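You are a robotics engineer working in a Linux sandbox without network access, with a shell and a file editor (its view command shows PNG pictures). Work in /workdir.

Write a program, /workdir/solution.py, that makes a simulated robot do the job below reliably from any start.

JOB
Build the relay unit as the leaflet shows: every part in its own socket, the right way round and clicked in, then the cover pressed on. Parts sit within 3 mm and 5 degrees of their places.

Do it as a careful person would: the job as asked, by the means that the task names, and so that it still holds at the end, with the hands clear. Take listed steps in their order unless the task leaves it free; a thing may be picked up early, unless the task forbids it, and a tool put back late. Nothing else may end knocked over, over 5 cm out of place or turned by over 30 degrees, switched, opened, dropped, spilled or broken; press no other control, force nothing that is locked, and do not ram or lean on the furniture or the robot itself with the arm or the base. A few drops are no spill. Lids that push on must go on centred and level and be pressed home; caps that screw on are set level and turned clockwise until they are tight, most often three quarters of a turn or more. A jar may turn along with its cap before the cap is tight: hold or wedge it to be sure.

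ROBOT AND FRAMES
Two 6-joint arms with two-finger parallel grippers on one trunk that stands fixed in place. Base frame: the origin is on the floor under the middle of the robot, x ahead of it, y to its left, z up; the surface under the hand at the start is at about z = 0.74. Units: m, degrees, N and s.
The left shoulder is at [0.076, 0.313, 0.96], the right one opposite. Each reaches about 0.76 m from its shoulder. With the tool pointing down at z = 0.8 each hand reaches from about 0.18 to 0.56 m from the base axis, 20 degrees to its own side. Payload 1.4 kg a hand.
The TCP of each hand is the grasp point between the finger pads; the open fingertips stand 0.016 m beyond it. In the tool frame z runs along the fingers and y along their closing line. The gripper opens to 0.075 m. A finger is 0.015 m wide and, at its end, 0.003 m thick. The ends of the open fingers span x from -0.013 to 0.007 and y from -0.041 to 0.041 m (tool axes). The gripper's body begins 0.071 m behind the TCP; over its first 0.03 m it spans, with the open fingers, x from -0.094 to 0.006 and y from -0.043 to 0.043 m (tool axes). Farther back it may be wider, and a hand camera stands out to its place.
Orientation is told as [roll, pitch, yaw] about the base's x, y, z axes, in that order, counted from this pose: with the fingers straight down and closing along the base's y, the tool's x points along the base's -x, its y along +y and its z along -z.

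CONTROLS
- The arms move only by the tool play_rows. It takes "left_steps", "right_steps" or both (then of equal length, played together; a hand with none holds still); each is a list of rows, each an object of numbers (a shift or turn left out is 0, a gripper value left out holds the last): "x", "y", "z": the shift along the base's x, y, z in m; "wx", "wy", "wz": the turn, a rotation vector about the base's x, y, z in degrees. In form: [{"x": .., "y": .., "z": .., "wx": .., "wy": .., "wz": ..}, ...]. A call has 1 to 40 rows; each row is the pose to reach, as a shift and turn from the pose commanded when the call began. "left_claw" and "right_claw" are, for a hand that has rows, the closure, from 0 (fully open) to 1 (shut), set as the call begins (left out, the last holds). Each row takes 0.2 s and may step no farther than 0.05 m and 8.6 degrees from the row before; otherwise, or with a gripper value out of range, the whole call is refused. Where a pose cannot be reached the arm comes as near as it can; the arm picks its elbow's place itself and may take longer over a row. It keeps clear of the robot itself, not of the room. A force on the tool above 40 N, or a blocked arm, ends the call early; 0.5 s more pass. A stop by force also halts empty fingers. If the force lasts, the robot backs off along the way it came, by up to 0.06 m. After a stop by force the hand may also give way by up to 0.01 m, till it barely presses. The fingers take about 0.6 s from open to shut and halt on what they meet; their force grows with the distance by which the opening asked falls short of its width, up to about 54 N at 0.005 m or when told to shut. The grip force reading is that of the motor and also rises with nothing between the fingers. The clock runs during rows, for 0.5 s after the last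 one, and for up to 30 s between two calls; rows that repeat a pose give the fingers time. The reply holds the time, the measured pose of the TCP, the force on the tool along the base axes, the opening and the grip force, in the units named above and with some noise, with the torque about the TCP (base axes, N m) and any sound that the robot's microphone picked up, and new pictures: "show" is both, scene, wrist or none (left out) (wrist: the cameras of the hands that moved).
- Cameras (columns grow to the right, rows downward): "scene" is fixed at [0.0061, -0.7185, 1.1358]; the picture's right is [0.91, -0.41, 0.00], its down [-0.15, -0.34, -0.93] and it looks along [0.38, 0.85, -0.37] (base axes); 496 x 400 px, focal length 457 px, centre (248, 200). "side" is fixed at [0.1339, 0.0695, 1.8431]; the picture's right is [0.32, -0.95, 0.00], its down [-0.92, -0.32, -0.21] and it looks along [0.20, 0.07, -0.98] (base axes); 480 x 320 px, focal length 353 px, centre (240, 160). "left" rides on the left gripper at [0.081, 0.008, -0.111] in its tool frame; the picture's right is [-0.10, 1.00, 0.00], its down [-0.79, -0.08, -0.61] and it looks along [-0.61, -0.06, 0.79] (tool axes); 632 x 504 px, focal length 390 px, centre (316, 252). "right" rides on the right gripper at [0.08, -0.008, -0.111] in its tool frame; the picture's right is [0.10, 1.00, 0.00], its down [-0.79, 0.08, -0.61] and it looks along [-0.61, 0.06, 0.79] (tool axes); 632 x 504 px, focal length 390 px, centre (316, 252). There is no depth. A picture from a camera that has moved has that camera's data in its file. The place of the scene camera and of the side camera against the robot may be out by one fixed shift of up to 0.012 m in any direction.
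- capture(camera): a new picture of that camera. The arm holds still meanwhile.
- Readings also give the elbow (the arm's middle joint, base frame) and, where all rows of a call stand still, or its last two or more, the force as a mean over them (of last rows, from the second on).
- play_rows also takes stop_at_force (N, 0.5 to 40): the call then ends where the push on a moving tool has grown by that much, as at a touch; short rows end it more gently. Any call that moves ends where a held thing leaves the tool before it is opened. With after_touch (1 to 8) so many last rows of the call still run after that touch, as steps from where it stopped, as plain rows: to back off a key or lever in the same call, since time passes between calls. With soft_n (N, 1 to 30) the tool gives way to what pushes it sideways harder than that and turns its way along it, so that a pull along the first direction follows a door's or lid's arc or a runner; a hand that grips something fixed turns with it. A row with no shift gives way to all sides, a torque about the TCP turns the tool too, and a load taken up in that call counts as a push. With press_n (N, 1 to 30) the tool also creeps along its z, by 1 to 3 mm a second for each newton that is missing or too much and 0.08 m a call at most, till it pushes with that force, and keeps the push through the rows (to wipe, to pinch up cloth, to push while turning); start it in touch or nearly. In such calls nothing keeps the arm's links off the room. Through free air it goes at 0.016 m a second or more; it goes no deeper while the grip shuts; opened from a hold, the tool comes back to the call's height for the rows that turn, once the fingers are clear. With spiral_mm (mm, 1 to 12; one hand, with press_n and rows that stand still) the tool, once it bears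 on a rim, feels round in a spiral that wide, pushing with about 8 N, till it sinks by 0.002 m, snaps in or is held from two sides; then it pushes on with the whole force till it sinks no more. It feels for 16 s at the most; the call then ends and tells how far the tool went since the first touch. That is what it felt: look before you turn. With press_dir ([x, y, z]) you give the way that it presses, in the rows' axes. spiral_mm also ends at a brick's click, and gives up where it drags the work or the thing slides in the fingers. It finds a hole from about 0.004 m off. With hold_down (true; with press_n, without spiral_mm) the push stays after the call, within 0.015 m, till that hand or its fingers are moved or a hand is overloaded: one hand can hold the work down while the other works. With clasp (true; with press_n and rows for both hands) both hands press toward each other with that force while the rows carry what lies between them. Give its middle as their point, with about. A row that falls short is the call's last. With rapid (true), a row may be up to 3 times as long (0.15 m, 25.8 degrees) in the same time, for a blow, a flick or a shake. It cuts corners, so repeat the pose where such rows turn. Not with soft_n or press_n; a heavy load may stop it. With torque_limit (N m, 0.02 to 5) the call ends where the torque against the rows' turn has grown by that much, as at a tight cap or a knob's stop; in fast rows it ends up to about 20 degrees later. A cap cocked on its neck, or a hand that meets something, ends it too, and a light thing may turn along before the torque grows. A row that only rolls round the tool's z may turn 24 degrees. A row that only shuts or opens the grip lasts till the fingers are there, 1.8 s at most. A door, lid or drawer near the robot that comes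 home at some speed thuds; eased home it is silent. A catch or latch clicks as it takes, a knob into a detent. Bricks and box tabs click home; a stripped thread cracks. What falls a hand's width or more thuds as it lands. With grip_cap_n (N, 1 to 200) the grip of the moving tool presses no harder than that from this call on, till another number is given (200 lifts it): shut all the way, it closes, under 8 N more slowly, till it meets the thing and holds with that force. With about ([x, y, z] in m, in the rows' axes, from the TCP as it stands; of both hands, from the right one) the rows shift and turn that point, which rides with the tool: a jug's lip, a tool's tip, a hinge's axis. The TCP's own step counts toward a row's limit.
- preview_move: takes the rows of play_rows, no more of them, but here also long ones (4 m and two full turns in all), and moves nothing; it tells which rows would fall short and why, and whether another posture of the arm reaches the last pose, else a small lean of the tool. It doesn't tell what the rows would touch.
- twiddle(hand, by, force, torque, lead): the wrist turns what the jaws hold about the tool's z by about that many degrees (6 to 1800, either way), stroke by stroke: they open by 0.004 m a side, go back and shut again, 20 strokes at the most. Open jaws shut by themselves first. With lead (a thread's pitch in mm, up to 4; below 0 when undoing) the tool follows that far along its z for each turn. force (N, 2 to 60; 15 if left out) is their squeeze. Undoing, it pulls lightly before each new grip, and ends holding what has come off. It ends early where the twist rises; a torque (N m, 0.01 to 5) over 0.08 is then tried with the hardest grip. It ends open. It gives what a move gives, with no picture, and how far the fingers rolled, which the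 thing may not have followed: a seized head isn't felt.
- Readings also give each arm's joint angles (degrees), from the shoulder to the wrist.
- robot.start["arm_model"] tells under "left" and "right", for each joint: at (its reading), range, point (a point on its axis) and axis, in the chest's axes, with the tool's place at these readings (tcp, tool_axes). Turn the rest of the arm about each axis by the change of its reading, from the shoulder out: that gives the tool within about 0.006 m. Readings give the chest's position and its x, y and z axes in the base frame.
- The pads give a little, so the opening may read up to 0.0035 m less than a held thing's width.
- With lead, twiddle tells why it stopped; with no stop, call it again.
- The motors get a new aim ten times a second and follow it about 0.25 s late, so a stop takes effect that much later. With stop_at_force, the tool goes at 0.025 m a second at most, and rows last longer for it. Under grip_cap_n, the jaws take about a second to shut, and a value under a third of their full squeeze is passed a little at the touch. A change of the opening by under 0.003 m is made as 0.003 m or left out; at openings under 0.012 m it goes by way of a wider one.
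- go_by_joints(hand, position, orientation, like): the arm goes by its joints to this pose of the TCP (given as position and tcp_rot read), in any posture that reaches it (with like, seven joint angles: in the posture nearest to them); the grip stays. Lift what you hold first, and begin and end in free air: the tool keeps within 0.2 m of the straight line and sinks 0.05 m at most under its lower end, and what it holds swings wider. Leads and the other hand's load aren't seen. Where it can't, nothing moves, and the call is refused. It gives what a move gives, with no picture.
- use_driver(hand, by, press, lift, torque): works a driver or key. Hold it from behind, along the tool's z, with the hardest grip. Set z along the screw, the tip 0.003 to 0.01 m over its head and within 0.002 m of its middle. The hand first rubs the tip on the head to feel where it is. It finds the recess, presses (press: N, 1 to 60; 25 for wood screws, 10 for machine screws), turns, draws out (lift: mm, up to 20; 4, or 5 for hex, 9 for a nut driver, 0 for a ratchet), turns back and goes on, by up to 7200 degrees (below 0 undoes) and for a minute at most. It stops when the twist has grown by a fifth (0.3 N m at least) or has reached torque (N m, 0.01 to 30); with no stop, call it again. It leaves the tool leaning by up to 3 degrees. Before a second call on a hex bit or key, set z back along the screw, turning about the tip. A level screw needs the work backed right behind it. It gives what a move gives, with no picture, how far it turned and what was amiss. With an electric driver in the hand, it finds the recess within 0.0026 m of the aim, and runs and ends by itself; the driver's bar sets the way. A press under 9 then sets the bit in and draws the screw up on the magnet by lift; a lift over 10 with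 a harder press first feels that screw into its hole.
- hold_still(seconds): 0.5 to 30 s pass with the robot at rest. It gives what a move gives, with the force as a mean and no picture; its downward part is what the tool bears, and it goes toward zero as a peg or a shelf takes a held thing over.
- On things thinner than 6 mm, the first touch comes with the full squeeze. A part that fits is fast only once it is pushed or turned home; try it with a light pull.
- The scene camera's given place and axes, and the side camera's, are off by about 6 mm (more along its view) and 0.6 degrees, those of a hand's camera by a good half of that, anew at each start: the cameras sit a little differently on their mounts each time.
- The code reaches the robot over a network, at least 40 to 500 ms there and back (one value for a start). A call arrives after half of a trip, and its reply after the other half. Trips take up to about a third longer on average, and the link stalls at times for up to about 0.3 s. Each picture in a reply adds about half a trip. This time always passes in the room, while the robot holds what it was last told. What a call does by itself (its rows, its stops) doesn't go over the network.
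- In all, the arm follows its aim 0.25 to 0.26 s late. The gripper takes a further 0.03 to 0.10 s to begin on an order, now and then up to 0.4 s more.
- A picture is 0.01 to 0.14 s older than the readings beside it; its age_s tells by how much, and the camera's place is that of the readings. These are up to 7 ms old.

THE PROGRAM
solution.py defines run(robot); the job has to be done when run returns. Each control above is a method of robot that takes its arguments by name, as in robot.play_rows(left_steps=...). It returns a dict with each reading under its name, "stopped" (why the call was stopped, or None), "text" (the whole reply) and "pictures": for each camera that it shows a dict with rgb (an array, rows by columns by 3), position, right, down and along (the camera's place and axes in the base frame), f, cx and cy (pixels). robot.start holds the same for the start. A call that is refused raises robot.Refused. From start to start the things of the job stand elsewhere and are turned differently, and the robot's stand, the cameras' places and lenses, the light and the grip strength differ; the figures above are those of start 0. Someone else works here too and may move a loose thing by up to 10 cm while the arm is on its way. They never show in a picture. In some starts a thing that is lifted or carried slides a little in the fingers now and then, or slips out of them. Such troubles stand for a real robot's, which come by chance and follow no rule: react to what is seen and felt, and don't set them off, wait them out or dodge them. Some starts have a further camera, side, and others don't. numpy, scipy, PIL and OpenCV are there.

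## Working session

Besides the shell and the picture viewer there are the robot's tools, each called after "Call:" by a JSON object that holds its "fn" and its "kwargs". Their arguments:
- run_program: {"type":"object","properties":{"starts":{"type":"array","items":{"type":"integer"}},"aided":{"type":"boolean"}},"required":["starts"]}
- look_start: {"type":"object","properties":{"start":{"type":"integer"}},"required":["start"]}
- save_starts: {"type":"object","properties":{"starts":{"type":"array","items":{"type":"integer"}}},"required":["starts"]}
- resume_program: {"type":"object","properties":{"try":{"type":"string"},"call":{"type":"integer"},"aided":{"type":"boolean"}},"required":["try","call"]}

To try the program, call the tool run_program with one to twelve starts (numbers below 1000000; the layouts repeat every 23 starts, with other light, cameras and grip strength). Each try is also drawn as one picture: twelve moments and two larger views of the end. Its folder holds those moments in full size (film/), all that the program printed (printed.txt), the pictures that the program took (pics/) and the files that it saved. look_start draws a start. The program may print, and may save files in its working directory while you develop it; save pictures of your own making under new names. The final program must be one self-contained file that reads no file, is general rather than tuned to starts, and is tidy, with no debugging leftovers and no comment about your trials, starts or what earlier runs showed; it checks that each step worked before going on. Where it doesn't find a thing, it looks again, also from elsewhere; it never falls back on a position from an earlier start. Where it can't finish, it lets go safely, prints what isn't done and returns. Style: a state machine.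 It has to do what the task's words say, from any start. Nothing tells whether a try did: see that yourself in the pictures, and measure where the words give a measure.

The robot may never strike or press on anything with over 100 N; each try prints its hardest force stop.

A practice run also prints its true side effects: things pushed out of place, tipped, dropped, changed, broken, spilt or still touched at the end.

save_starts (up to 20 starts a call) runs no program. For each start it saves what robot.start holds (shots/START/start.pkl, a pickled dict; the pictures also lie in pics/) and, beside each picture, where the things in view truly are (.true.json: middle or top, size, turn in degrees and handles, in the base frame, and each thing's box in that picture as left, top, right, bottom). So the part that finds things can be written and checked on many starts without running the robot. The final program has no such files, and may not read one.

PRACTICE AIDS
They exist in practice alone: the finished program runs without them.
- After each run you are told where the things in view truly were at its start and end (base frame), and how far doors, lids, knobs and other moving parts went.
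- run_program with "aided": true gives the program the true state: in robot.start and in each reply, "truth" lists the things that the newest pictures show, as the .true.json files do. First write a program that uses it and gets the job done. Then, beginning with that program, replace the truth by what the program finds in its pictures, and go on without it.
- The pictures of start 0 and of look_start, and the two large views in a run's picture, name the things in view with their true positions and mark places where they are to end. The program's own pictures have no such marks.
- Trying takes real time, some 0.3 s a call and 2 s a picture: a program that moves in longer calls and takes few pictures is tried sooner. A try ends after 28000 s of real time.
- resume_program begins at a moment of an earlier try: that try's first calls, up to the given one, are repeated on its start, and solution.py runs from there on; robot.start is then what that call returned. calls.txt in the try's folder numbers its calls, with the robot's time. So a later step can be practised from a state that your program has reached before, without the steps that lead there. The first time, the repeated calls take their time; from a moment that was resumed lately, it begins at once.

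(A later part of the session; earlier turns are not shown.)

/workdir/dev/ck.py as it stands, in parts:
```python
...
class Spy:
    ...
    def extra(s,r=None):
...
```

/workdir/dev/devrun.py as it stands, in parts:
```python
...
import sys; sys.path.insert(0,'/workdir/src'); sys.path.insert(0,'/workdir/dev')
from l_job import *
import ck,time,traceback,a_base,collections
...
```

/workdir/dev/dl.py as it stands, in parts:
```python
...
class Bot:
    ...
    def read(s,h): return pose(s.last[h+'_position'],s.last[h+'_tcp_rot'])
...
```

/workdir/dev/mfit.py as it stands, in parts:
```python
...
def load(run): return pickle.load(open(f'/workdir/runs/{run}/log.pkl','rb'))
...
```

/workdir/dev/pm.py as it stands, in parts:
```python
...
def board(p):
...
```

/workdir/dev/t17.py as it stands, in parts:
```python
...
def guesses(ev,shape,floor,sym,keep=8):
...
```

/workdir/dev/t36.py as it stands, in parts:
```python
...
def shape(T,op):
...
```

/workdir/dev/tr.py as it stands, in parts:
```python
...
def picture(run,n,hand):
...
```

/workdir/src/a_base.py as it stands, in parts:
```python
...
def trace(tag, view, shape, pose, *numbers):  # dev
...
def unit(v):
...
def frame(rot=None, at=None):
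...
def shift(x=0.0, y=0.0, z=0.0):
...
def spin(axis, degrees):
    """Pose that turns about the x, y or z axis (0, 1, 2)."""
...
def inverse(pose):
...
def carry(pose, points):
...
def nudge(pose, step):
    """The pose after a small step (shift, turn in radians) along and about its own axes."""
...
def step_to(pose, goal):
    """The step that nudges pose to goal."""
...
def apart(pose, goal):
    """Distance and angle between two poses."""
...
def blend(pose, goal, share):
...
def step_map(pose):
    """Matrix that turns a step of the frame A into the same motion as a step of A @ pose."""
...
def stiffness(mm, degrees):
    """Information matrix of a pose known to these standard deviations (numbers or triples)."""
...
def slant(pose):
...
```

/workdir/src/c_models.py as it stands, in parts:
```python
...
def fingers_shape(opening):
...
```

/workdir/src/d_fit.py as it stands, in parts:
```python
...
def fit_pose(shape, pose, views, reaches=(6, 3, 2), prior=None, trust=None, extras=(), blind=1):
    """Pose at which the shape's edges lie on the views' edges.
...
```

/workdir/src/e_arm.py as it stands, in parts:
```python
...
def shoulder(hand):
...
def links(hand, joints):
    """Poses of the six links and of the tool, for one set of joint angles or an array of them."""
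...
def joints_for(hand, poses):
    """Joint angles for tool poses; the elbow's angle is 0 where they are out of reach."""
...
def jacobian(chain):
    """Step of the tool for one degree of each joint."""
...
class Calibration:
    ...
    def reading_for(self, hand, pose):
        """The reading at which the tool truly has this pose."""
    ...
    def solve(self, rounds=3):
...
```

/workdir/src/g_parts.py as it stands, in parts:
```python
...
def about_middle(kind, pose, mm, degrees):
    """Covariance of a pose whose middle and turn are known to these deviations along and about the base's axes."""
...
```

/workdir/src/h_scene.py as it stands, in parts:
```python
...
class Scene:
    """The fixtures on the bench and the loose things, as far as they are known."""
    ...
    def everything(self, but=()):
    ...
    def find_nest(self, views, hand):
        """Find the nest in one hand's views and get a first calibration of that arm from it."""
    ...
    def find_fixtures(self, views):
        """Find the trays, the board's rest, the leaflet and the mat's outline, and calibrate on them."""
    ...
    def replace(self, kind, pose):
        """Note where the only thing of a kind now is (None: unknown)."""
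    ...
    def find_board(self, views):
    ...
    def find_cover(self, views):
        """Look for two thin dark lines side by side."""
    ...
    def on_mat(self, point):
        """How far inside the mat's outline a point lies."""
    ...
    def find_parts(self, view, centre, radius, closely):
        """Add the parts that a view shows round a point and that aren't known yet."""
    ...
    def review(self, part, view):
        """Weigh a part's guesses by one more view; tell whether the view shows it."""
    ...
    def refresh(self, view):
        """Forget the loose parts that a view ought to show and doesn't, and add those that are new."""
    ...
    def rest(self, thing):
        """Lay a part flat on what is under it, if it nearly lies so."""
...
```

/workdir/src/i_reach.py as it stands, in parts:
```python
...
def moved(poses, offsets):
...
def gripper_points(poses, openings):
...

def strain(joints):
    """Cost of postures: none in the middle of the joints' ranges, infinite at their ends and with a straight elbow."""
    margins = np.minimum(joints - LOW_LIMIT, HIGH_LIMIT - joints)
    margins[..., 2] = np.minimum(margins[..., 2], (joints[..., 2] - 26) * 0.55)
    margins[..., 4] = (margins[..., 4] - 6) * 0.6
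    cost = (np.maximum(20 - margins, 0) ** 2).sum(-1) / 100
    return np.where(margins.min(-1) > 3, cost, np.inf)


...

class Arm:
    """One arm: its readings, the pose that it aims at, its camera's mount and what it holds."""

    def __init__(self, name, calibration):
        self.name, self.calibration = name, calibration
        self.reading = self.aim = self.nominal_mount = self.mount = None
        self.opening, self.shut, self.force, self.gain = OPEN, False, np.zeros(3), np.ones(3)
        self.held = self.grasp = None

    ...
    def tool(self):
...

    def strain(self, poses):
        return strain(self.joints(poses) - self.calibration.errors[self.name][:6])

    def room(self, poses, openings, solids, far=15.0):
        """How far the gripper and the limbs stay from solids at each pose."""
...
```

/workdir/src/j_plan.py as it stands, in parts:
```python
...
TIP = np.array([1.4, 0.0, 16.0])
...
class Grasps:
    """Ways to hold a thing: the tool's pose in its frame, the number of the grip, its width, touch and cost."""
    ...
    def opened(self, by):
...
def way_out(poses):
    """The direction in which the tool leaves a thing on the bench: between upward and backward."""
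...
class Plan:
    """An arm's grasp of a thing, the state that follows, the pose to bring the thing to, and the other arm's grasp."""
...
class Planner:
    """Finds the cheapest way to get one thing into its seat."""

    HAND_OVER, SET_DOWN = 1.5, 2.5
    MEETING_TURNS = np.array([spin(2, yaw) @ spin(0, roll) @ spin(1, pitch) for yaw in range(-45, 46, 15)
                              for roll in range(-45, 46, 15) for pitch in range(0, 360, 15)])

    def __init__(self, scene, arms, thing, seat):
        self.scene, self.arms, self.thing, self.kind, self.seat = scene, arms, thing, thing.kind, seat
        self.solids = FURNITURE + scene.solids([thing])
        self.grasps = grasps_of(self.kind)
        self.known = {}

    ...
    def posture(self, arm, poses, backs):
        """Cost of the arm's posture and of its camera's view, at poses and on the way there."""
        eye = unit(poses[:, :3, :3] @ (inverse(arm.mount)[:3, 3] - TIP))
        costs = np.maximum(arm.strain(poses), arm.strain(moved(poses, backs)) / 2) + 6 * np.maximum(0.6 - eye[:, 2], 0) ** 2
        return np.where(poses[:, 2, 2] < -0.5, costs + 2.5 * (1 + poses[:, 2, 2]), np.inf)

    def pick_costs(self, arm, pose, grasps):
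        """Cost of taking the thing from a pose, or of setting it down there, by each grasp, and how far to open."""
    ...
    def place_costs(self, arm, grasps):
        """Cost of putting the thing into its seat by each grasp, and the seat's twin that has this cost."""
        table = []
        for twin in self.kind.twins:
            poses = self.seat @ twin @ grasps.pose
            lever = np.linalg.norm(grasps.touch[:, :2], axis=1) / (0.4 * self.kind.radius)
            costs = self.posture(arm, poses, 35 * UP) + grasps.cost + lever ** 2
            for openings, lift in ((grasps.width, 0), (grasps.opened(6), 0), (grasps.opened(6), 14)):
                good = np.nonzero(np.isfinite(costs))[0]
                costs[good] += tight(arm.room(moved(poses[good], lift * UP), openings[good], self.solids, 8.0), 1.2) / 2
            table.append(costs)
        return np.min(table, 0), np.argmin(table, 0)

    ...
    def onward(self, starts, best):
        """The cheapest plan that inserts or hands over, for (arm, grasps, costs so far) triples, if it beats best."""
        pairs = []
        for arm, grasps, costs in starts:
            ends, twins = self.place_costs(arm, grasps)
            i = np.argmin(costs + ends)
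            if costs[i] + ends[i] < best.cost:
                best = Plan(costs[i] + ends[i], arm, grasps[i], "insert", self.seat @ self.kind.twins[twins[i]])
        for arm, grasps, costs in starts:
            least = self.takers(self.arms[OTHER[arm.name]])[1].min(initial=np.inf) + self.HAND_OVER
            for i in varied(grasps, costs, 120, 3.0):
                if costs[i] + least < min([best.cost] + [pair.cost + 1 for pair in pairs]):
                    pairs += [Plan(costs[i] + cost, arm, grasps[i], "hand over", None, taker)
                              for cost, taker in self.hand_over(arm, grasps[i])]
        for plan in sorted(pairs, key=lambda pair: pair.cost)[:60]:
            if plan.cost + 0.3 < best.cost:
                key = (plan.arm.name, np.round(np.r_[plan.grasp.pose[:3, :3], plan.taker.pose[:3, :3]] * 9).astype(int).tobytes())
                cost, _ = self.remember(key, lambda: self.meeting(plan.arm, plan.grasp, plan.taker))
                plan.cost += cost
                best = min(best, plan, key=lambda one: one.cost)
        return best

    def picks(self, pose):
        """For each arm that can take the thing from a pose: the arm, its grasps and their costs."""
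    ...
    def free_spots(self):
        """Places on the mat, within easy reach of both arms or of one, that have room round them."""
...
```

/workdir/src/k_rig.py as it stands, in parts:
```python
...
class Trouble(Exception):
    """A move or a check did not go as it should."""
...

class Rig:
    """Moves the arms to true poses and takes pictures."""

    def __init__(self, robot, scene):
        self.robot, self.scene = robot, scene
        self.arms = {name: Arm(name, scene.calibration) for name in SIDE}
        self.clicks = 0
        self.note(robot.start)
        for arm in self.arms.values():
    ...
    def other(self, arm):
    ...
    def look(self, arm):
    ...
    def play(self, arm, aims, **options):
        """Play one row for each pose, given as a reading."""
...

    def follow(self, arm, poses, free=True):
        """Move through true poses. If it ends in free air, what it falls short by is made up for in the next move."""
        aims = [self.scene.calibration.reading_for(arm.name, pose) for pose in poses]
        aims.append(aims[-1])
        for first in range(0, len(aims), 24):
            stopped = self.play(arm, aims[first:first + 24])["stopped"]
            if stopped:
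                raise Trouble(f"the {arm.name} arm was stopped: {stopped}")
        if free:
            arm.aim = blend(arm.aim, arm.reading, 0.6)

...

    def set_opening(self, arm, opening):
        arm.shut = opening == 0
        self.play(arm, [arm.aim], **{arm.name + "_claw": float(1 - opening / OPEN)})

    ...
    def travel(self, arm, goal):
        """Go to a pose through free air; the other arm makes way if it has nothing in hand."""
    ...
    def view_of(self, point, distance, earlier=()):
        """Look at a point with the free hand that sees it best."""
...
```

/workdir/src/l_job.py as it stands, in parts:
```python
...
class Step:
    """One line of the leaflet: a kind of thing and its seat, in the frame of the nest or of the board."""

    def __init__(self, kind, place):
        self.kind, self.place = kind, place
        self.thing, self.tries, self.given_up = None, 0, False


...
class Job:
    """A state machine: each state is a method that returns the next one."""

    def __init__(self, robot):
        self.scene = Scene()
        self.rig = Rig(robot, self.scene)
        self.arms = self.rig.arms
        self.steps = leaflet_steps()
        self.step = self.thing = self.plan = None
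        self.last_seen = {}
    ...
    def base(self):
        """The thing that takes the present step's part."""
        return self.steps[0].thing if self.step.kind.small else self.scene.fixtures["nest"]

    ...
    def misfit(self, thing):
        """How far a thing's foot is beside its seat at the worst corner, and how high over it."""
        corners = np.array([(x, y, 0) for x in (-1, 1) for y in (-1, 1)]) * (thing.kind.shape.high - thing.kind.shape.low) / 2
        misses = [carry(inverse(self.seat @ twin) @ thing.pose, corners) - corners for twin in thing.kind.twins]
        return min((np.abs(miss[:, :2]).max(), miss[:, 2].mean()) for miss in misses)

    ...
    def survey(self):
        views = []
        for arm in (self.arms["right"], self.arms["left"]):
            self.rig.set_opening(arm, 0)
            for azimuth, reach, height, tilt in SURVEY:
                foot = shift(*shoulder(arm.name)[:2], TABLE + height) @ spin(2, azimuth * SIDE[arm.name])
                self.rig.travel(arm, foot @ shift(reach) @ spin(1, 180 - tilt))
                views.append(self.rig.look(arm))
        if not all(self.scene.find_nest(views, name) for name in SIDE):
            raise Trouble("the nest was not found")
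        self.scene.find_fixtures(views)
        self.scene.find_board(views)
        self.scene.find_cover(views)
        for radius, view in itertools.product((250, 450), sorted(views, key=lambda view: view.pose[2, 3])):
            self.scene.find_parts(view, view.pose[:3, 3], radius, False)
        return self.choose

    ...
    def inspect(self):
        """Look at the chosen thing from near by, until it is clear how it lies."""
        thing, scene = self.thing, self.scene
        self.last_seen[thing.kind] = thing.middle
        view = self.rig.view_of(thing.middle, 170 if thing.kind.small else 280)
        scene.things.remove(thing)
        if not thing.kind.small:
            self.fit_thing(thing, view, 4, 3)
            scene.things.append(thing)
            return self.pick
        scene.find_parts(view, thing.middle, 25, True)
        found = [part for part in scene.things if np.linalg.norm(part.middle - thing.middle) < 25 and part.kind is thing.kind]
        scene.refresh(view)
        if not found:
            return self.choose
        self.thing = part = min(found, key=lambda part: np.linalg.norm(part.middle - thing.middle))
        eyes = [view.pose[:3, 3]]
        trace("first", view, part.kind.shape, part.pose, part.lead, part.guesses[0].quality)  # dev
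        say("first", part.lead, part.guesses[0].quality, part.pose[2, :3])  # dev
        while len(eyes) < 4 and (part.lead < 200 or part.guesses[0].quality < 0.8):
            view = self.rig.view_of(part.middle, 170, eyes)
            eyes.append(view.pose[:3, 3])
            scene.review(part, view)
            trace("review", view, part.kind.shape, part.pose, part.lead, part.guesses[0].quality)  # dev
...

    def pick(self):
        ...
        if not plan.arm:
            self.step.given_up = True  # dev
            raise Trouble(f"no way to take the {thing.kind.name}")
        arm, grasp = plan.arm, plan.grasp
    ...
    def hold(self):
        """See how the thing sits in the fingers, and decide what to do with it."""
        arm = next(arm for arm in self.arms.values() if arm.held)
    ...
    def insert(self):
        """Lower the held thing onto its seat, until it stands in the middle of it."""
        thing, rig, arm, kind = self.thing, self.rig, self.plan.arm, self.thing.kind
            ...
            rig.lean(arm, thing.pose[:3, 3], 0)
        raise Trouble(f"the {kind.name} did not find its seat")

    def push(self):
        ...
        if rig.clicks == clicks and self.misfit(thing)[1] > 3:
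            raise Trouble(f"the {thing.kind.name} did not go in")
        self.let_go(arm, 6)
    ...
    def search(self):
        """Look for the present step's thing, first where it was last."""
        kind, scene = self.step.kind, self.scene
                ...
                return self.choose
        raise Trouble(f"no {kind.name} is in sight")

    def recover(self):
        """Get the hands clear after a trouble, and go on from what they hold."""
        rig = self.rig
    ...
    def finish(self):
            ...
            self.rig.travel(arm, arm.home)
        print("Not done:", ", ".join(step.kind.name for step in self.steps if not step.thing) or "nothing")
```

```bash
cd /workdir; cat dev/t26.py; cat > dev/t38.py <<'E'
import json,glob,numpy as np
for s in range(23):
    T={}
    for f in glob.glob(f'shots/{s}/pics/*.true.json'):
        j=json.load(open(f)); j=j if isinstance(j,list) else j.get('things',j)
        for t in j: T[t['name']]=t
    out=[]
    for n,t in T.items():
        c=t.get('centre') or t.get('middle') or t.get('top')
        if max(t['size'])>.05: continue
        r=min(np.hypot(c[0]-.06,c[1]-y) for y in(.3,-.3))*1000
        out.append((r,n,c))
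    out.sort(reverse=True)
    print(s,len(out),' | '.join(f'{n[:9]} {r:.0f} ({c[0]*1000:.0f},{c[1]*1000:.0f})' for r,n,c in out[:3] if r>600))
E
python dev/t38.py
```

```text
"planner statistics"
from off import *
np.set_printoptions(precision=1,suppress=True,linewidth=170)
def setup(s):
    sc=scene_of(s); T,M=pickle.load(open(f'/workdir/dev/scp_{s}.pkl','rb')); sc.things=[Thing(KIND[k],p) for k,p in T]
    arms={h:Arm(h,sc.calibration) for h in SIDE}
    for h in SIDE: arms[h].mount=M[h]
    return sc,arms
STEPS=[(BOARD,None)]+[(RELAYS[c],(x,0)) for c,x in zip(RELAY_COLOURS,COLUMNS)]+[(FUSES[c],(x,39)) for c,x in zip(FUSE_COLOURS,COLUMNS)]+[(BLOCK,(x,-42.05)) for x in COLUMNS]+[(SINK,(0,-41)),(RADIO,(0,39)),(COVER,None)]
def snap(sc,t):
    z=t.pose[2,:3]; i=np.abs(z).argmax()
    if t.kind.small and abs(z[i])>.9 and t.kind is not SINK:
        a=t.pose[:3,i]*np.sign(z[i]); m=t.middle; t.pose=shift(*m)@frame(turn(np.cross(a,UP)))@shift(*-m)@t.pose
    if t.kind.small: t.pose=shift(z=sc.floor(t.middle)-carry(t.pose,t.kind.shape.points)[:,2].min())@t.pose
def tilt(T): return 180-slant(T)
if __name__=='__main__':
  for k in SMALL_KINDS[1:3]+SMALL_KINDS[-3:]+[BOARD,COVER]:
    t0=time.time(); print(k.name,len(grasps_of(k).cost),'%.1fs'%(time.time()-t0),end='; ')
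  print(len(CLOUD))
  for s in map(int,sys.argv[1:]):
    sc,arms=setup(s); nest=sc.fixtures['nest'].pose; B=nest@shift(z=23); print('start',s,nest[:2,3])
    for t in sc.things: snap(sc,t)
    for kind,xy in STEPS:
        c=[t for t in sc.things if t.kind is kind and not t.seated]
        if not c: continue
        t=c[0]; seat=B@shift(*xy) if xy else B; t0=time.time()
        r=min(np.linalg.norm((t.middle-shoulder(h))[:2]) for h in SIDE); up=t.pose[2,:3].round(0)+0; txt=''
        for it in range(3):
            P=Planner(sc,arms,t,seat); st=P.picks(t.pose); p=P.plan(st)
            txt+=f' | {p.arm.name[0]} {p.state[:4]} {p.cost:.1f} t{tilt(t.pose@p.grasp.pose):.0f}>{tilt(p.pose@p.grasp.pose):.0f}' if p.arm else f' NONE picks {len(st)}'
            if p.state!='set down': break
            t.pose=p.pose
        print(f'  {kind.name[-10:]:10s} r{r:.0f} up{"xyz"[np.abs(up).argmax()]}{up.sum():+.0f}',txt,'%.1fs'%(time.time()-t0))
        t.pose=seat; t.seated=True
0 9 
1 9 
2 9 blue fuse 652 (687,-121) | terminal  613 (600,9)
3 9 green fus 606 (654,-181)
4 9 green fus 709 (766,-232) | orange re 603 (661,353)
5 9 heat sink 606 (664,252)
6 9 
7 9 blue fuse 738 (795,-233) | orange re 699 (753,395) | green fus 677 (704,-90)
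8 9 orange re 654 (714,319)
9 9 red fuse 687 (747,-310) | blue fuse 644 (702,-244) | radio mod 628 (687,337)
10 9 terminal  713 (772,-342) | heat sink 703 (761,358) | radio mod 655 (669,59)
11 9 orange re 631 (688,235)
12 9 
13 9 yellow fu 652 (647,17)
14 9 terminal  640 (636,-20) | blue fuse 617 (676,-331)
15 9 red fuse 631 (666,-123) | radio mod 623 (674,404)
16 9 red fuse 697 (756,-333) | radio mod 648 (650,33) | heat sink 604 (654,189)
17 9 
18 9 
19 9 orange re 673 (730,366) | blue fuse 673 (669,13) | radio mod 617 (672,380)
20 9 yellow fu 632 (686,-215)
21 9 orange re 619 (662,156)
22 9 orange re 656 (715,272) | heat sink 627 (620,17) | red fuse 625 (684,-326)
```

```bash
cd /workdir; python - <<'E'
import re
s=open('src/k_rig.py').read()
a=s.index('    def follow(self'); b=s.index('    def set_opening')
s=s[:a]+'''    def follow(self, arm, poses, learn=0.6):
        """Move through true poses; a share of what the arm falls short by is made up for in the next move."""
        aims = [self.scene.calibration.reading_for(arm.name, pose) for pose in poses]
        aims.append(aims[-1])
        for first in range(0, len(aims), 24):
            stopped = self.play(arm, aims[first:first + 24])["stopped"]
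            if stopped:
                raise Trouble(f"the {arm.name} arm was stopped: {stopped}")
        arm.aim = blend(arm.aim, arm.reading, learn)

    def line(self, arm, goal, mm=12.0, learn=0.6):
        """Move straight to a pose, by so many mm a row."""
        self.follow(arm, between(arm.tool, goal, mm), learn)

    def approach(self, arm, goal, back):
        """Come to a pose slowly from behind it, so that the joints' friction leaves the same error each time."""
        behind = moved(goal, 14 * back)
        self.follow(arm, between(arm.tool, behind, 12) + between(behind, goal, 3), 0.8)

    def lean(self, arm, point, newtons):
        """Push down at a point where the hand bears on something: the joints are springs, so aim beyond it."""
        joints = joints_for(arm.name, arm.reading)
        levers = (step_map(shift(*carry(inverse(arm.tool), point))) @ jacobian(links(arm.name, joints)))[:3] / 1000
        bend = np.degrees(np.degrees(-newtons * arm.tool[2, :3] @ levers) / JOINT_STIFFNESS)
        goal = joints + bend * min(1, 90 / (apart(arm.reading, links(arm.name, joints + bend)[-1])[0] + 1e-9))
        start = joints_for(arm.name, arm.aim)
        distance, degrees = apart(arm.aim, links(arm.name, goal)[-1])
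        count = math.ceil(max(distance / 12, degrees / 2.5, 2))
        shares = np.minimum(1, np.arange(1, count + 3) / count)[:, None]
        return self.play(arm, list(links(arm.name, start + shares * (goal - start))[-1]))["stopped"]

'''+s[b:]
s=s.replace('''class Rig:''','''def between(start, goal, mm):
    """Poses along the straight line to a goal."""
    distance, degrees = apart(start, goal)
    count = math.ceil(max(distance / mm, degrees / 4, 1))
    return [blend(start, goal, (i + 1) / count) for i in range(count)]


class Rig:''')
open('src/k_rig.py','w').write(s)

s=open('src/i_reach.py').read()
a=s.index('def strain(joints)'); b=s.index('class Arm:')
s=s[:a]+'''def strain(joints, care=1.0):
    """Cost of postures: none in the middle of the joints' ranges, infinite near their ends and with a straight elbow."""
    margins = np.minimum(joints - LOW_LIMIT, HIGH_LIMIT - joints)
    possible = (margins.min(-1) > 3 * care) & (joints[..., 2] > 20 + 12 * care)
    margins[..., 2] = np.minimum(margins[..., 2], (joints[..., 2] - 26) * 0.55)
    margins[..., 4] = (margins[..., 4] - 6) * 0.6
    return np.where(possible, (np.maximum(20 - margins, 0) ** 2).sum(-1) / 100, np.inf)


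def tight(room, least, care=1.0):
    """Cost of having little room."""
    return np.where(room >= least * care, (1.3 * least / np.maximum(room, least / 3)) ** 2, np.inf)


'''+s[b:]
s=s.replace('''    def strain(self, poses):
        return strain(self.joints(poses) - self.calibration.errors[self.name][:6])''','''    def strain(self, poses, care=1.0):
        return strain(self.joints(poses) - self.calibration.errors[self.name][:6], care)''')
open('src/i_reach.py','w').write(s)

s=open('src/j_plan.py').read()
s=s.replace('''    """Finds the cheapest way to get one thing into its seat."""''','''    """Finds the cheapest way to get one thing into its seat; with less care it takes narrower margins."""''')
s=s.replace('''thing, seat):
        self.scene, self.arms, self.thing, self.kind, self.seat = scene, arms, thing, thing.kind, seat''','''thing, seat, care=1.0):
        self.scene, self.arms, self.kind, self.seat, self.care = scene, arms, thing.kind, seat, care''')
s=s.replace('''costs = np.maximum(arm.strain(poses), arm.strain(moved(poses, backs)) / 2) + 6 * np.maximum(0.6 - eye[:, 2], 0) ** 2''','''costs = np.maximum(arm.strain(poses, self.care), arm.strain(moved(poses, backs), self.care) / 2)
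        costs += 6 * np.maximum(0.6 - eye[:, 2], 0) ** 2''')
s=s.replace("costs = self.posture(arm, poses, 35 * UP) + grasps.cost + lever ** 2","costs = self.posture(arm, poses, (self.kind.depth + 22) * UP) + grasps.cost + lever ** 2")
s=s.replace("costs[good] += tight(arm.room(moved(poses[good], lift * UP), openings[good], self.solids, 8.0), 1.2) / 2","""room = arm.room(moved(poses[good], lift * UP), openings[good], self.solids, 8.0)
                costs[good] += tight(room, 1.2, self.care) / 2""")
open('src/j_plan.py','w').write(s)
E
cat > src/l_hand.py <<'E'
from k_rig import *

# ----------------------------------------------------------------------------- working by sight


def squared(kind, grip, pose):
    """The tool's pose in a thing's frame, turned and shifted so that the pads lie on the faces of a grip."""
    axis, solid = kind.grips[grip]
    touch = carry(pose, (0, 0, 10))
    closing = np.eye(3)[axis] * np.sign(pose[axis, 1])
    centred = np.where(np.arange(3) == axis, (solid.low + solid.high) / 2, touch)
    fingers = unit(pose[:3, 2] - closing * (pose[:3, 2] @ closing))
    return frame(np.c_[np.cross(closing, fingers), closing, fingers], centred - 10 * fingers)


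def single_grasp(kind, grip, pose):
    return Grasps(kind, pose[None], np.array([grip]))[0]


def grip_trust(grasp, mm, degrees):
    """Information matrix of a held thing's pose: it can only slide and turn between the pads."""
    to_touch = step_map(grasp.pose @ shift(z=10))
    return to_touch.T @ stiffness((mm, 0.15, mm), (0.4, degrees, 0.4)) @ to_touch


def best_fit(fits, enough):
    """The first fit that is good enough, else the best."""
    best = None
    for fit in fits:
        if best is None or fit.quality > best.quality + 0.03:
            best = fit
        if best.quality > enough:
            break
    return best


class Hands(Rig):
    """Takes, follows and releases things with the help of the hands' cameras."""

    def close_in(self, arm, goal, locate, back, height, tolerance):
        """Bring the tool to a height behind a pose, which locate finds anew each time; return that pose."""
        for attempt in range(6):
            self.approach(arm, moved(goal, height * back), back)
            goal = locate()
            miss = carry(goal, TIP) + height * back - carry(arm.tool, TIP)
            say("close in", height, miss, np.linalg.norm(np.cross(miss, back)), apart(goal, arm.tool)[1])  # dev
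            worst = max(np.linalg.norm(np.cross(miss, back)), abs(miss @ back) / 3, apart(goal, arm.tool)[1] / 2)
            if worst < tolerance * (1 + 0.2 * attempt):
                break
        return goal

    def take(self, arm, thing, grasp):
        """Shut the fingers on a thing that lies between them."""
        pose = inverse(thing.pose) @ arm.tool
        self.set_opening(arm, 0)
        say("gripped", arm.opening, "of", grasp.width, "off", step_to(grasp.pose, pose) / STEP_UNITS)  # dev
        if not max(grasp.width - 4.5, 0.6) < arm.opening < grasp.width + 3:
            raise Trouble(f"the fingers did not close on the {thing.kind.name} as they should")
        arm.held, arm.grasp = thing, single_grasp(grasp.kind, grasp.grip, squared(grasp.kind, grasp.grip, pose))
        thing.in_hand = True

    def let_go(self, arm, by):
        self.set_opening(arm, arm.grasp.opened(by))
        arm.held.in_hand, arm.held = self.other(arm).held is arm.held, None

    @staticmethod
    def held_at(arm, view, pose):
        arm.grasp, arm.held.pose = single_grasp(arm.held.kind, arm.grasp.grip, inverse(pose) @ view.tool), pose

    def fit_held(self, arm, view, mm, degrees, share=0.35):
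        """Find the held thing between the fingers; unless it has slid, its distance counts only by a share."""
        kind, grasp = arm.held.kind, arm.grasp
        if arm.opening < max(grasp.width - 4.5, 0.6):
            raise Trouble(f"the {kind.name} has left the fingers")
        square = single_grasp(kind, grasp.grip, squared(kind, grasp.grip, grasp.pose))
        prior, trust = view.tool @ inverse(square.pose), grip_trust(square, mm, degrees)
        starts = (view.tool @ shift(x, 0, z + 10) @ spin(1, angle) @ shift(z=-10) @ inverse(grasp.pose)
                  for angle, x, z in itertools.product((0, -12, 12), (0, -4, 4), (0, -4, 4)))
        best = best_fit((fit_pose(kind.shape, start, [view], (8, 4, 2), prior, trust / 4 if number else trust)
                         for number, start in enumerate(starts)), 0.72)
        trace("held", view, kind.shape, best.pose, best.quality)  # dev
        say("held", best.quality, step_to(grasp.pose, inverse(best.pose) @ view.tool) / STEP_UNITS)  # dev
        if best.quality < 0.55:
            raise Trouble(f"the {kind.name} in the hand could not be made out")
        middle = carry(best.pose, kind.shape.middle)
        ray, change = unit(middle - view.pose[:3, 3]), middle - carry(prior, kind.shape.middle)
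        if kind.small and np.linalg.norm(np.cross(change, ray)) < max(0.8, mm):
            best.pose = moved(best.pose, (share - 1) * (change @ ray) * ray)
        self.held_at(arm, view, best.pose)

    def fit_thing(self, thing, view, mm, degrees, good=0.7):
        """Find a thing that stands still near its known pose."""
        trust = np.linalg.inv(about_middle(thing.kind, thing.pose, mm, degrees))
        others = [(other.kind.shape, other.pose) for other in self.scene.everything([thing])
                  if other.kind is not LEAFLET and np.linalg.norm(other.middle - thing.middle) < thing.kind.radius + 30]
        best = best_fit((fit_pose(thing.kind.shape, thing.pose, [view], reaches, thing.pose, trust, others, len(reaches) - 2)
                         for reaches in ((6, 3, 2), (18, 9, 4, 2))), good)
        trace("thing", view, thing.kind.shape, best.pose, best.quality)  # dev
        say("thing", thing.kind.name, best.quality, step_to(thing.pose, best.pose) / STEP_UNITS)  # dev
        if best.quality < good - 0.15:
            raise Trouble(f"the {thing.kind.name} is not where it was")
        thing.pose = best.pose

    def fit_meeting(self, giver, taker, offset):
        """Find an offered thing and each hand's fingers in the two hands' pictures.

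        offset carries the taker's poses into the giver's frame; it is returned anew.
        """
        own, theirs, thing = self.look(giver), self.look(taker), giver.held
        shapes = {arm: fingers_shape(round(2 * arm.opening) / 2) for arm in (giver, taker)} | {thing: thing.kind.shape}
        poses = {giver: own.tool, taker: offset @ theirs.tool, thing: own.tool @ inverse(giver.grasp.pose)}
        info, noise = np.zeros((12, 12)), np.linalg.inv(stiffness(0.2, 0.5))
        info[:6, :6], info[6:, 6:] = grip_trust(giver.grasp, 2.0, 3.0), stiffness(3.0, 0.7)
        for view, target in ((theirs, giver), (own, taker), (own, thing), (theirs, thing)):
            theirs.pose, pose = poses[taker] @ inverse(taker.mount), poses[target]
            rows = np.c_[np.eye(6) * (target is thing), np.eye(6) * (target is taker)]
            rows[:, 6:] -= step_map(inverse(poses[taker]) @ pose) * (view is theirs)
            trust = np.linalg.inv(rows @ np.linalg.inv(info) @ rows.T + noise)
            others = [(shapes[key], poses[key]) for key in poses if key not in (target, self.arms[view.hand])]
            ray = unit(pose[:3, 3] - (own if view is theirs else theirs).pose[:3, 3])
            fit = best_fit((fit_pose(shapes[target], moved(pose, mm * ray), [view], (6, 3, 2) if target is thing else (12, 6, 3, 2),
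                                     pose, trust, others) for mm in (0, -2.5, 2.5)), 0.78)
            trace("meet", view, shapes[target], fit.pose, fit.quality)  # dev
            say("meet", view.hand[0], target is thing, fit.count, fit.quality, carry(fit.pose, shapes[target].middle) - carry(pose, shapes[target].middle))  # dev
            if fit.quality > 0.6:
                weight = np.linalg.inv(4 * np.linalg.inv(fit.info + stiffness(50, 30)) + noise)
                info += rows.T @ weight @ rows
                change = np.linalg.solve(info, rows.T @ weight @ step_to(pose, fit.pose))
                poses[thing], poses[taker] = nudge(poses[thing], change[:6]), nudge(poses[taker], change[6:])
            elif view is own and target is thing:
                self.fit_held(giver, own, 2.0, 6.0)
                poses[thing] = thing.pose
        self.held_at(giver, own, poses[thing])
        return poses[taker] @ inverse(theirs.tool)
E
git -C /workdir status >/dev/null 2>&1 || echo nogit; mkdir -p old; mv src/l_job.py old/l_job_v1.py
cat > src/m_job.py <<'E'
from l_hand import *

# ----------------------------------------------------------------------------- the job

BOARD_SEAT, COVER_SEAT = shift(z=23.8), shift(z=22.0)
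# Direction from the shoulder, reach, height over the bench and outward lean of the hand for each survey picture.
SURVEY = [(25, 260, 220, 0), (-5, 260, 220, 0), (-45, 260, 220, 0), (-30, 420, 190, 8), (-5, 420, 190, 8),
          (15, 420, 190, 8), (10, 260, 220, 0)]


class Step:
    """One line of the leaflet: a kind of thing and its seat, in the frame of the nest or of the board."""

    def __init__(self, kind, place):
        self.kind, self.place = kind, place
        self.thing, self.tries, self.given_up = None, 0, False


def leaflet_steps():
    return ([Step(BOARD, BOARD_SEAT)]
            + [Step(RELAYS[colour], shift(x, 0, 1.7)) for colour, x in zip(RELAY_COLOURS, COLUMNS)]
            + [Step(FUSES[colour], shift(x, 39)) for colour, x in zip(FUSE_COLOURS, COLUMNS)]
            + [Step(BLOCK, shift(x, -42.05)) for x in COLUMNS]
            + [Step(SINK, shift(0, -41)), Step(RADIO, shift(0, 39)), Step(COVER, COVER_SEAT)])


class Job:
    """A state machine: each state is a method that returns the next one."""

    def __init__(self, robot):
        self.scene = Scene()
        self.rig = Hands(robot, self.scene)
        self.arms = self.rig.arms
        self.steps = leaflet_steps()
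        self.step = self.thing = self.plan = self.origin = None
        self.last_seen = {}

    # ---- helpers

    @property
    def base(self):
        """The thing that takes the present step's part."""
        return self.steps[0].thing if self.step.kind.small else self.scene.fixtures["nest"]

    @property
    def seat(self):
        return self.base.pose @ self.step.place

    @property
    def holder(self):
        return next((arm for arm in self.arms.values() if arm.held), None)

    def misfit(self, thing):
        """How far a thing's foot is beside its seat at the worst corner, and how high over it."""
        corners = np.array([(x, y, 0) for x in (-1, 1) for y in (-1, 1)]) * (thing.kind.shape.high - thing.kind.shape.low) / 2
        misses = [carry(inverse(self.seat @ twin) @ thing.pose, corners) - corners for twin in thing.kind.twins]
        return min((np.abs(miss[:, :2]).max(), miss[:, 2].mean()) for miss in misses)

    def candidates(self):
        return [thing for thing in self.scene.things if thing.kind is self.step.kind and not thing.seated]

    def planner(self, thing, care=1.0):
        return Planner(self.scene, self.arms, thing, self.seat, care)

    # ---- states

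    def survey(self):
        views = []
        for arm in (self.arms["right"], self.arms["left"]):
            self.rig.set_opening(arm, 0)
            for azimuth, reach, height, tilt in SURVEY:
                foot = shift(*shoulder(arm.name)[:2], TABLE + height) @ spin(2, azimuth * SIDE[arm.name])
                self.rig.travel(arm, foot @ shift(reach) @ spin(1, 180 - tilt))
                views.append(self.rig.look(arm))
        if not all(self.scene.find_nest(views, name) for name in SIDE):
            raise Trouble("the nest was not found")
        self.scene.find_fixtures(views)
        self.scene.find_board(views)
        self.scene.find_cover(views)
        for radius, view in itertools.product((250, 450), sorted(views, key=lambda view: view.pose[2, 3])):
            self.scene.find_parts(view, view.pose[:3, 3], radius, False)
        return self.choose

    def choose(self):
        self.step = next((step for step in self.steps if not step.thing and not step.given_up), None)
        if self.step is None or self.steps[0].given_up:
            return self.finish
        things = self.candidates()
        if not things:
            return self.search

        def effort(thing):
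            self.scene.rest(thing)
            planner = self.planner(thing)
            return planner.plan(planner.picks(thing.pose)).cost

        self.thing = min(things, key=effort) if len(things) > 1 else things[0]
        return self.inspect

    def inspect(self):
        """Look at the chosen thing from near by, until it is clear how it lies."""
        thing, scene = self.thing, self.scene
        self.last_seen[thing.kind] = thing.middle
        view = self.rig.view_of(thing.middle, 170 if thing.kind.small else 280)
        scene.things.remove(thing)
        if not thing.kind.small:
            self.rig.fit_thing(thing, view, 4, 3)
            scene.things.append(thing)
            return self.pick
        scene.find_parts(view, thing.middle, 25, True)
        found = [part for part in scene.things if np.linalg.norm(part.middle - thing.middle) < 25 and part.kind is thing.kind]
        scene.refresh(view)
        if not found:
            return self.choose
        self.thing = part = min(found, key=lambda part: np.linalg.norm(part.middle - thing.middle))
        eyes = [view.pose[:3, 3]]
        trace("first", view, part.kind.shape, part.pose, part.lead, part.guesses[0].quality)  # dev
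        say("first", part.lead, part.guesses[0].quality, part.pose[2, :3], part.middle)  # dev
        while len(eyes) < 4 and (part.lead < 200 or part.guesses[0].quality < 0.8):
            view = self.rig.view_of(part.middle, 170, eyes)
            eyes.append(view.pose[:3, 3])
            scene.review(part, view)
            trace("review", view, part.kind.shape, part.pose, part.lead, part.guesses[0].quality)  # dev
            say("review", part.lead, part.guesses[0].quality, part.pose[2, :3])  # dev
        return self.pick if part.plausible and part.kind is thing.kind else self.choose

    def pick(self):
        thing, rig = self.thing, self.rig
        self.scene.rest(thing)
        planner = self.planner(thing)
        plan = planner.plan(planner.picks(thing.pose))
        if not plan.arm:
            self.step.given_up = True  # dev
            raise Trouble(f"no way to take the {thing.kind.name}")
        arm, grasp = plan.arm, plan.grasp
        goal = thing.pose @ grasp.pose
        back = way_out(goal)
        say("plan", arm.name, plan.state, plan.cost, "tilt", 180 - slant(goal), "grasp", grasp.cost, grasp.width)  # dev

        def locate():
            rig.fit_thing(thing, rig.look(arm), (2, 2, 1), (1.5, 1.5, 3))
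            self.scene.rest(thing)
            return thing.pose @ grasp.pose

        rig.set_opening(arm, planner.pick_costs(arm, thing.pose, grasp[None])[1][0])
        height = 14 if thing.kind.small else 24
        rig.travel(arm, moved(goal, (height + 18) * back))
        goal = rig.close_in(arm, locate(), locate, back, height, 1.0)
        low = gripper_points(goal[None], arm.opening)[0, :, 2].min() - carry(thing.pose, thing.kind.skin)[:, 2].min()
        touch_down = 2.5 * (low < 1.5)
        rig.line(arm, shift(z=-touch_down) @ goal, 3, 0.0 if touch_down else 0.8)
        for _ in range(2):
            say("down", carry(arm.tool, TIP) - carry(goal, TIP), touch_down)  # dev
            if touch_down or np.linalg.norm(carry(arm.tool, TIP) - carry(goal, TIP)) < 1.6:
                break
            rig.approach(arm, goal, back)
        self.origin = thing.pose
        rig.take(arm, thing, grasp)
        rig.line(arm, moved(arm.tool, 30 * back), 7)
        return self.hold

    def hold(self):
        """See how the thing sits in the fingers, and decide what to do with it."""
        arm = self.holder
        self.rig.fit_held(arm, self.rig.look(arm), 2.0, 6.0)
        self.plan = self.planner(self.thing, 0.2).plan([(arm, arm.grasp[None], np.zeros(1))])
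        say("plan", arm.name, self.plan.state, self.plan.cost)  # dev
        if not self.plan.arm:
            return self.put_aside
        return {"insert": self.insert, "hand over": self.hand_over, "set down": self.set_down}[self.plan.state]

    def hand_over(self):
        thing, rig, plan = self.thing, self.rig, self.plan
        giver, taker, offset = plan.arm, rig.other(plan.arm), np.eye(4)

        def locate():
            nonlocal offset
            offset = rig.fit_meeting(giver, taker, offset)
            thing.pose = inverse(offset) @ thing.pose
            return thing.pose @ plan.taker.pose

        rig.travel(giver, plan.pose @ giver.grasp.pose)
        goal = thing.pose @ plan.taker.pose
        back = -goal[:3, 2]
        rig.set_opening(taker, plan.taker.opened(9))
        rig.travel(taker, moved(goal, 50 * back))
        goal = locate()
        for height, tolerance in ((22, 1.0), (0, 1.0)):
            goal = rig.close_in(taker, goal, locate, back, height, tolerance)
        rig.take(taker, thing, plan.taker)
        rig.let_go(giver, 8)
        rig.line(giver, giver.tool @ shift(z=-50), 8)
        rig.travel(giver, giver.home)
        return self.hold

    def set_down(self):
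        rig, plan, arm = self.rig, self.plan, self.plan.arm
        back = way_out(plan.pose @ arm.grasp.pose)
        rig.travel(arm, moved(plan.pose @ arm.grasp.pose, 30 * UP))
        rig.fit_held(arm, rig.look(arm), 1.0, 3.0)
        rig.approach(arm, moved(plan.pose @ arm.grasp.pose, 10 * UP), UP)
        rig.line(arm, moved(plan.pose @ arm.grasp.pose, -3 * UP), 3, 0.0)
        rig.let_go(arm, 14)
        rig.line(arm, moved(arm.tool, 35 * back), 7)
        return self.inspect

    def insert(self):
        """Lower the held thing onto its seat, until it stands in the middle of it."""
        thing, rig, arm, kind = self.thing, self.rig, self.plan.arm, self.thing.kind
        twin, share, view = inverse(self.seat) @ self.plan.pose, 0.35, None

        def locate():
            nonlocal view
            view = rig.look(arm)
            rig.fit_held(arm, view, 0.7, 2.0, share)
            rig.fit_thing(self.base, view, 2.0, 0.5)
            return self.seat @ twin @ arm.grasp.pose

        rig.travel(arm, moved(self.seat @ twin @ arm.grasp.pose, (kind.depth + 22) * UP))
        goal = locate()
        for attempt in range(5):
            goal = rig.close_in(arm, goal, locate, UP, kind.depth + 6, 0.6)
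            rig.line(arm, moved(goal, (kind.depth - 3) * UP), 3, 0.0)
            say("above", step_to(self.seat @ twin, thing.pose) / STEP_UNITS)  # dev
            if getattr(self, "hook", None):  # dev
                return self.hook(self, arm, twin, locate)  # dev
            rig.lean(arm, thing.pose[:3, 3], 4)
            locate()
            beside, height = self.misfit(thing)
            sunk = kind.depth - height
            say("lowered", step_to(self.seat @ twin, thing.pose) / STEP_UNITS, arm.force, rig.clicks)  # dev
            if sunk > 4 and beside < 1.5:
                return self.push
            if kind.small and abs(sunk) < 4:
                ray = unit(thing.pose[:3, 3] - view.pose[:3, 3])
                rig.held_at(arm, view, moved(thing.pose, sunk / ray[2] * ray))
                share = 0.0
            say("touched", step_to(self.seat @ twin, thing.pose) / STEP_UNITS, self.misfit(thing)[0])  # dev
            if self.misfit(thing)[0] < 0.7 + 0.1 * attempt:
                return self.push
            goal = self.seat @ twin @ arm.grasp.pose
            rig.lean(arm, thing.pose[:3, 3], 0)
        raise Trouble(f"the {kind.name} did not find its seat")

    def push(self):
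        thing, rig, arm = self.thing, self.rig, self.plan.arm
        clicks = rig.clicks
        for newtons in (10, 16, 22, 28) if thing.kind is not BOARD else (10,):
            rig.lean(arm, thing.pose[:3, 3], newtons)
            say("leant", newtons, self.misfit(thing)[1], arm.force, rig.clicks, rig.robot.extra())  # dev
            if rig.clicks > clicks:
                break
        rig.lean(arm, thing.pose[:3, 3], 0)
        view = rig.look(arm)
        rig.fit_held(arm, view, 1.5, 4.0, 0.0)
        rig.fit_thing(self.base, view, 2.0, 0.5)
        say("pushed", step_to(self.seat, thing.pose) / STEP_UNITS)  # dev
        if rig.clicks == clicks and (thing.kind.small or max(self.misfit(thing)) > 3):
            raise Trouble(f"the {thing.kind.name} did not go in")
        rig.let_go(arm, 6)
        rig.line(arm, moved(arm.tool, 30 * UP), 7)
        view = rig.look(arm)
        rig.fit_thing(self.base, view, 2.0, 0.5)
        rig.fit_thing(thing, view, 2.0, 2.0)
        say("seated", step_to(self.seat, thing.pose) / STEP_UNITS)  # dev
        thing.seated, self.step.thing = True, thing
        return self.choose

    def search(self):
        """Look for the present step's thing, first where it was last."""
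        kind, scene = self.step.kind, self.scene
        spots = [np.array((x, y, TABLE)) for x in range(270, 700, 140) for y in range(-480, 601, 180) if scene.on_mat((x, y)) > 0]
        last = self.last_seen.get(kind, scene.fixtures["nest"].middle) * (1, 1, 0) + TABLE * UP
        views = []
        for spot in [last, last] + sorted(spots, key=lambda spot: np.linalg.norm(spot - last)):
            views.append(self.rig.view_of(spot, 250 if kind.small else 330, [view.pose[:3, 3] for view in views[-1:]]))
            scene.refresh(views[-1])
            if not kind.small:
                (scene.find_board if kind is BOARD else scene.find_cover)(views[-3:])
            if self.candidates():
                return self.choose
        raise Trouble(f"no {kind.name} is in sight")

    def recover(self):
        """Get the hands clear after a trouble, and go on from what they hold."""
        rig = self.rig
        self.step.tries += 1
        for arm in self.arms.values():
            if arm.held and arm.opening < 0.6:
                self.last_seen[arm.held.kind] = arm.held.middle
                self.scene.things.remove(arm.held)
                arm.held = None
            if not arm.held and arm.shut and arm.opening > 0.6:
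                rig.set_opening(arm, min(OPEN, arm.opening + 10))
            if arm.tool[2, 3] < TABLE + 90:
                rig.lean(arm, arm.tool[:3, 3], 0)
                rig.line(arm, moved(arm.tool, 35 * UP), 7)
        if self.holder:
            return self.hold if self.step.tries % 3 else self.put_aside
        if self.step.tries > 5:
            self.step.given_up = True
        return self.choose

    def put_aside(self):
        """Lay the held thing down: a part on a free spot, however it sits in the fingers, a big thing where it was."""
        rig, thing, arm = self.rig, self.thing, self.holder
        if not thing.kind.small:
            self.plan = Plan(0, arm, arm.grasp, "set down", self.origin)
            return self.set_down
        spot = min(self.planner(thing).free_spots(), key=lambda spot: np.linalg.norm(spot - shoulder(arm.name)))
        x, y, _ = spot - shoulder(arm.name)
        goal = shift(*spot) @ spin(2, math.degrees(math.atan2(y, x))) @ spin(1, 180) @ shift(*-TIP)
        rig.travel(arm, moved(goal, 55 * UP))
        rig.line(arm, moved(goal, -6 * UP), 5, 0.0)
        rig.let_go(arm, 20)
        rig.line(arm, moved(arm.tool, 45 * UP), 7)
        self.last_seen[thing.kind] = spot
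        self.scene.things.remove(thing)
        return self.choose

    def finish(self):
        for arm in self.arms.values():
            self.rig.travel(arm, arm.home)
        print("Not done:", ", ".join(step.kind.name for step in self.steps if not step.thing) or "nothing")
E
sed -i 's/from l_job import/from m_job import/' dev/*.py
cat > solution.py <<'E'
import sys; sys.path.insert(0,'/workdir/dev')
import devrun
def run(robot): devrun.run(robot,limit=1300)
E
python -c "
import sys; sys.path.insert(0,'src'); import m_job"
```

```text
nogit
```

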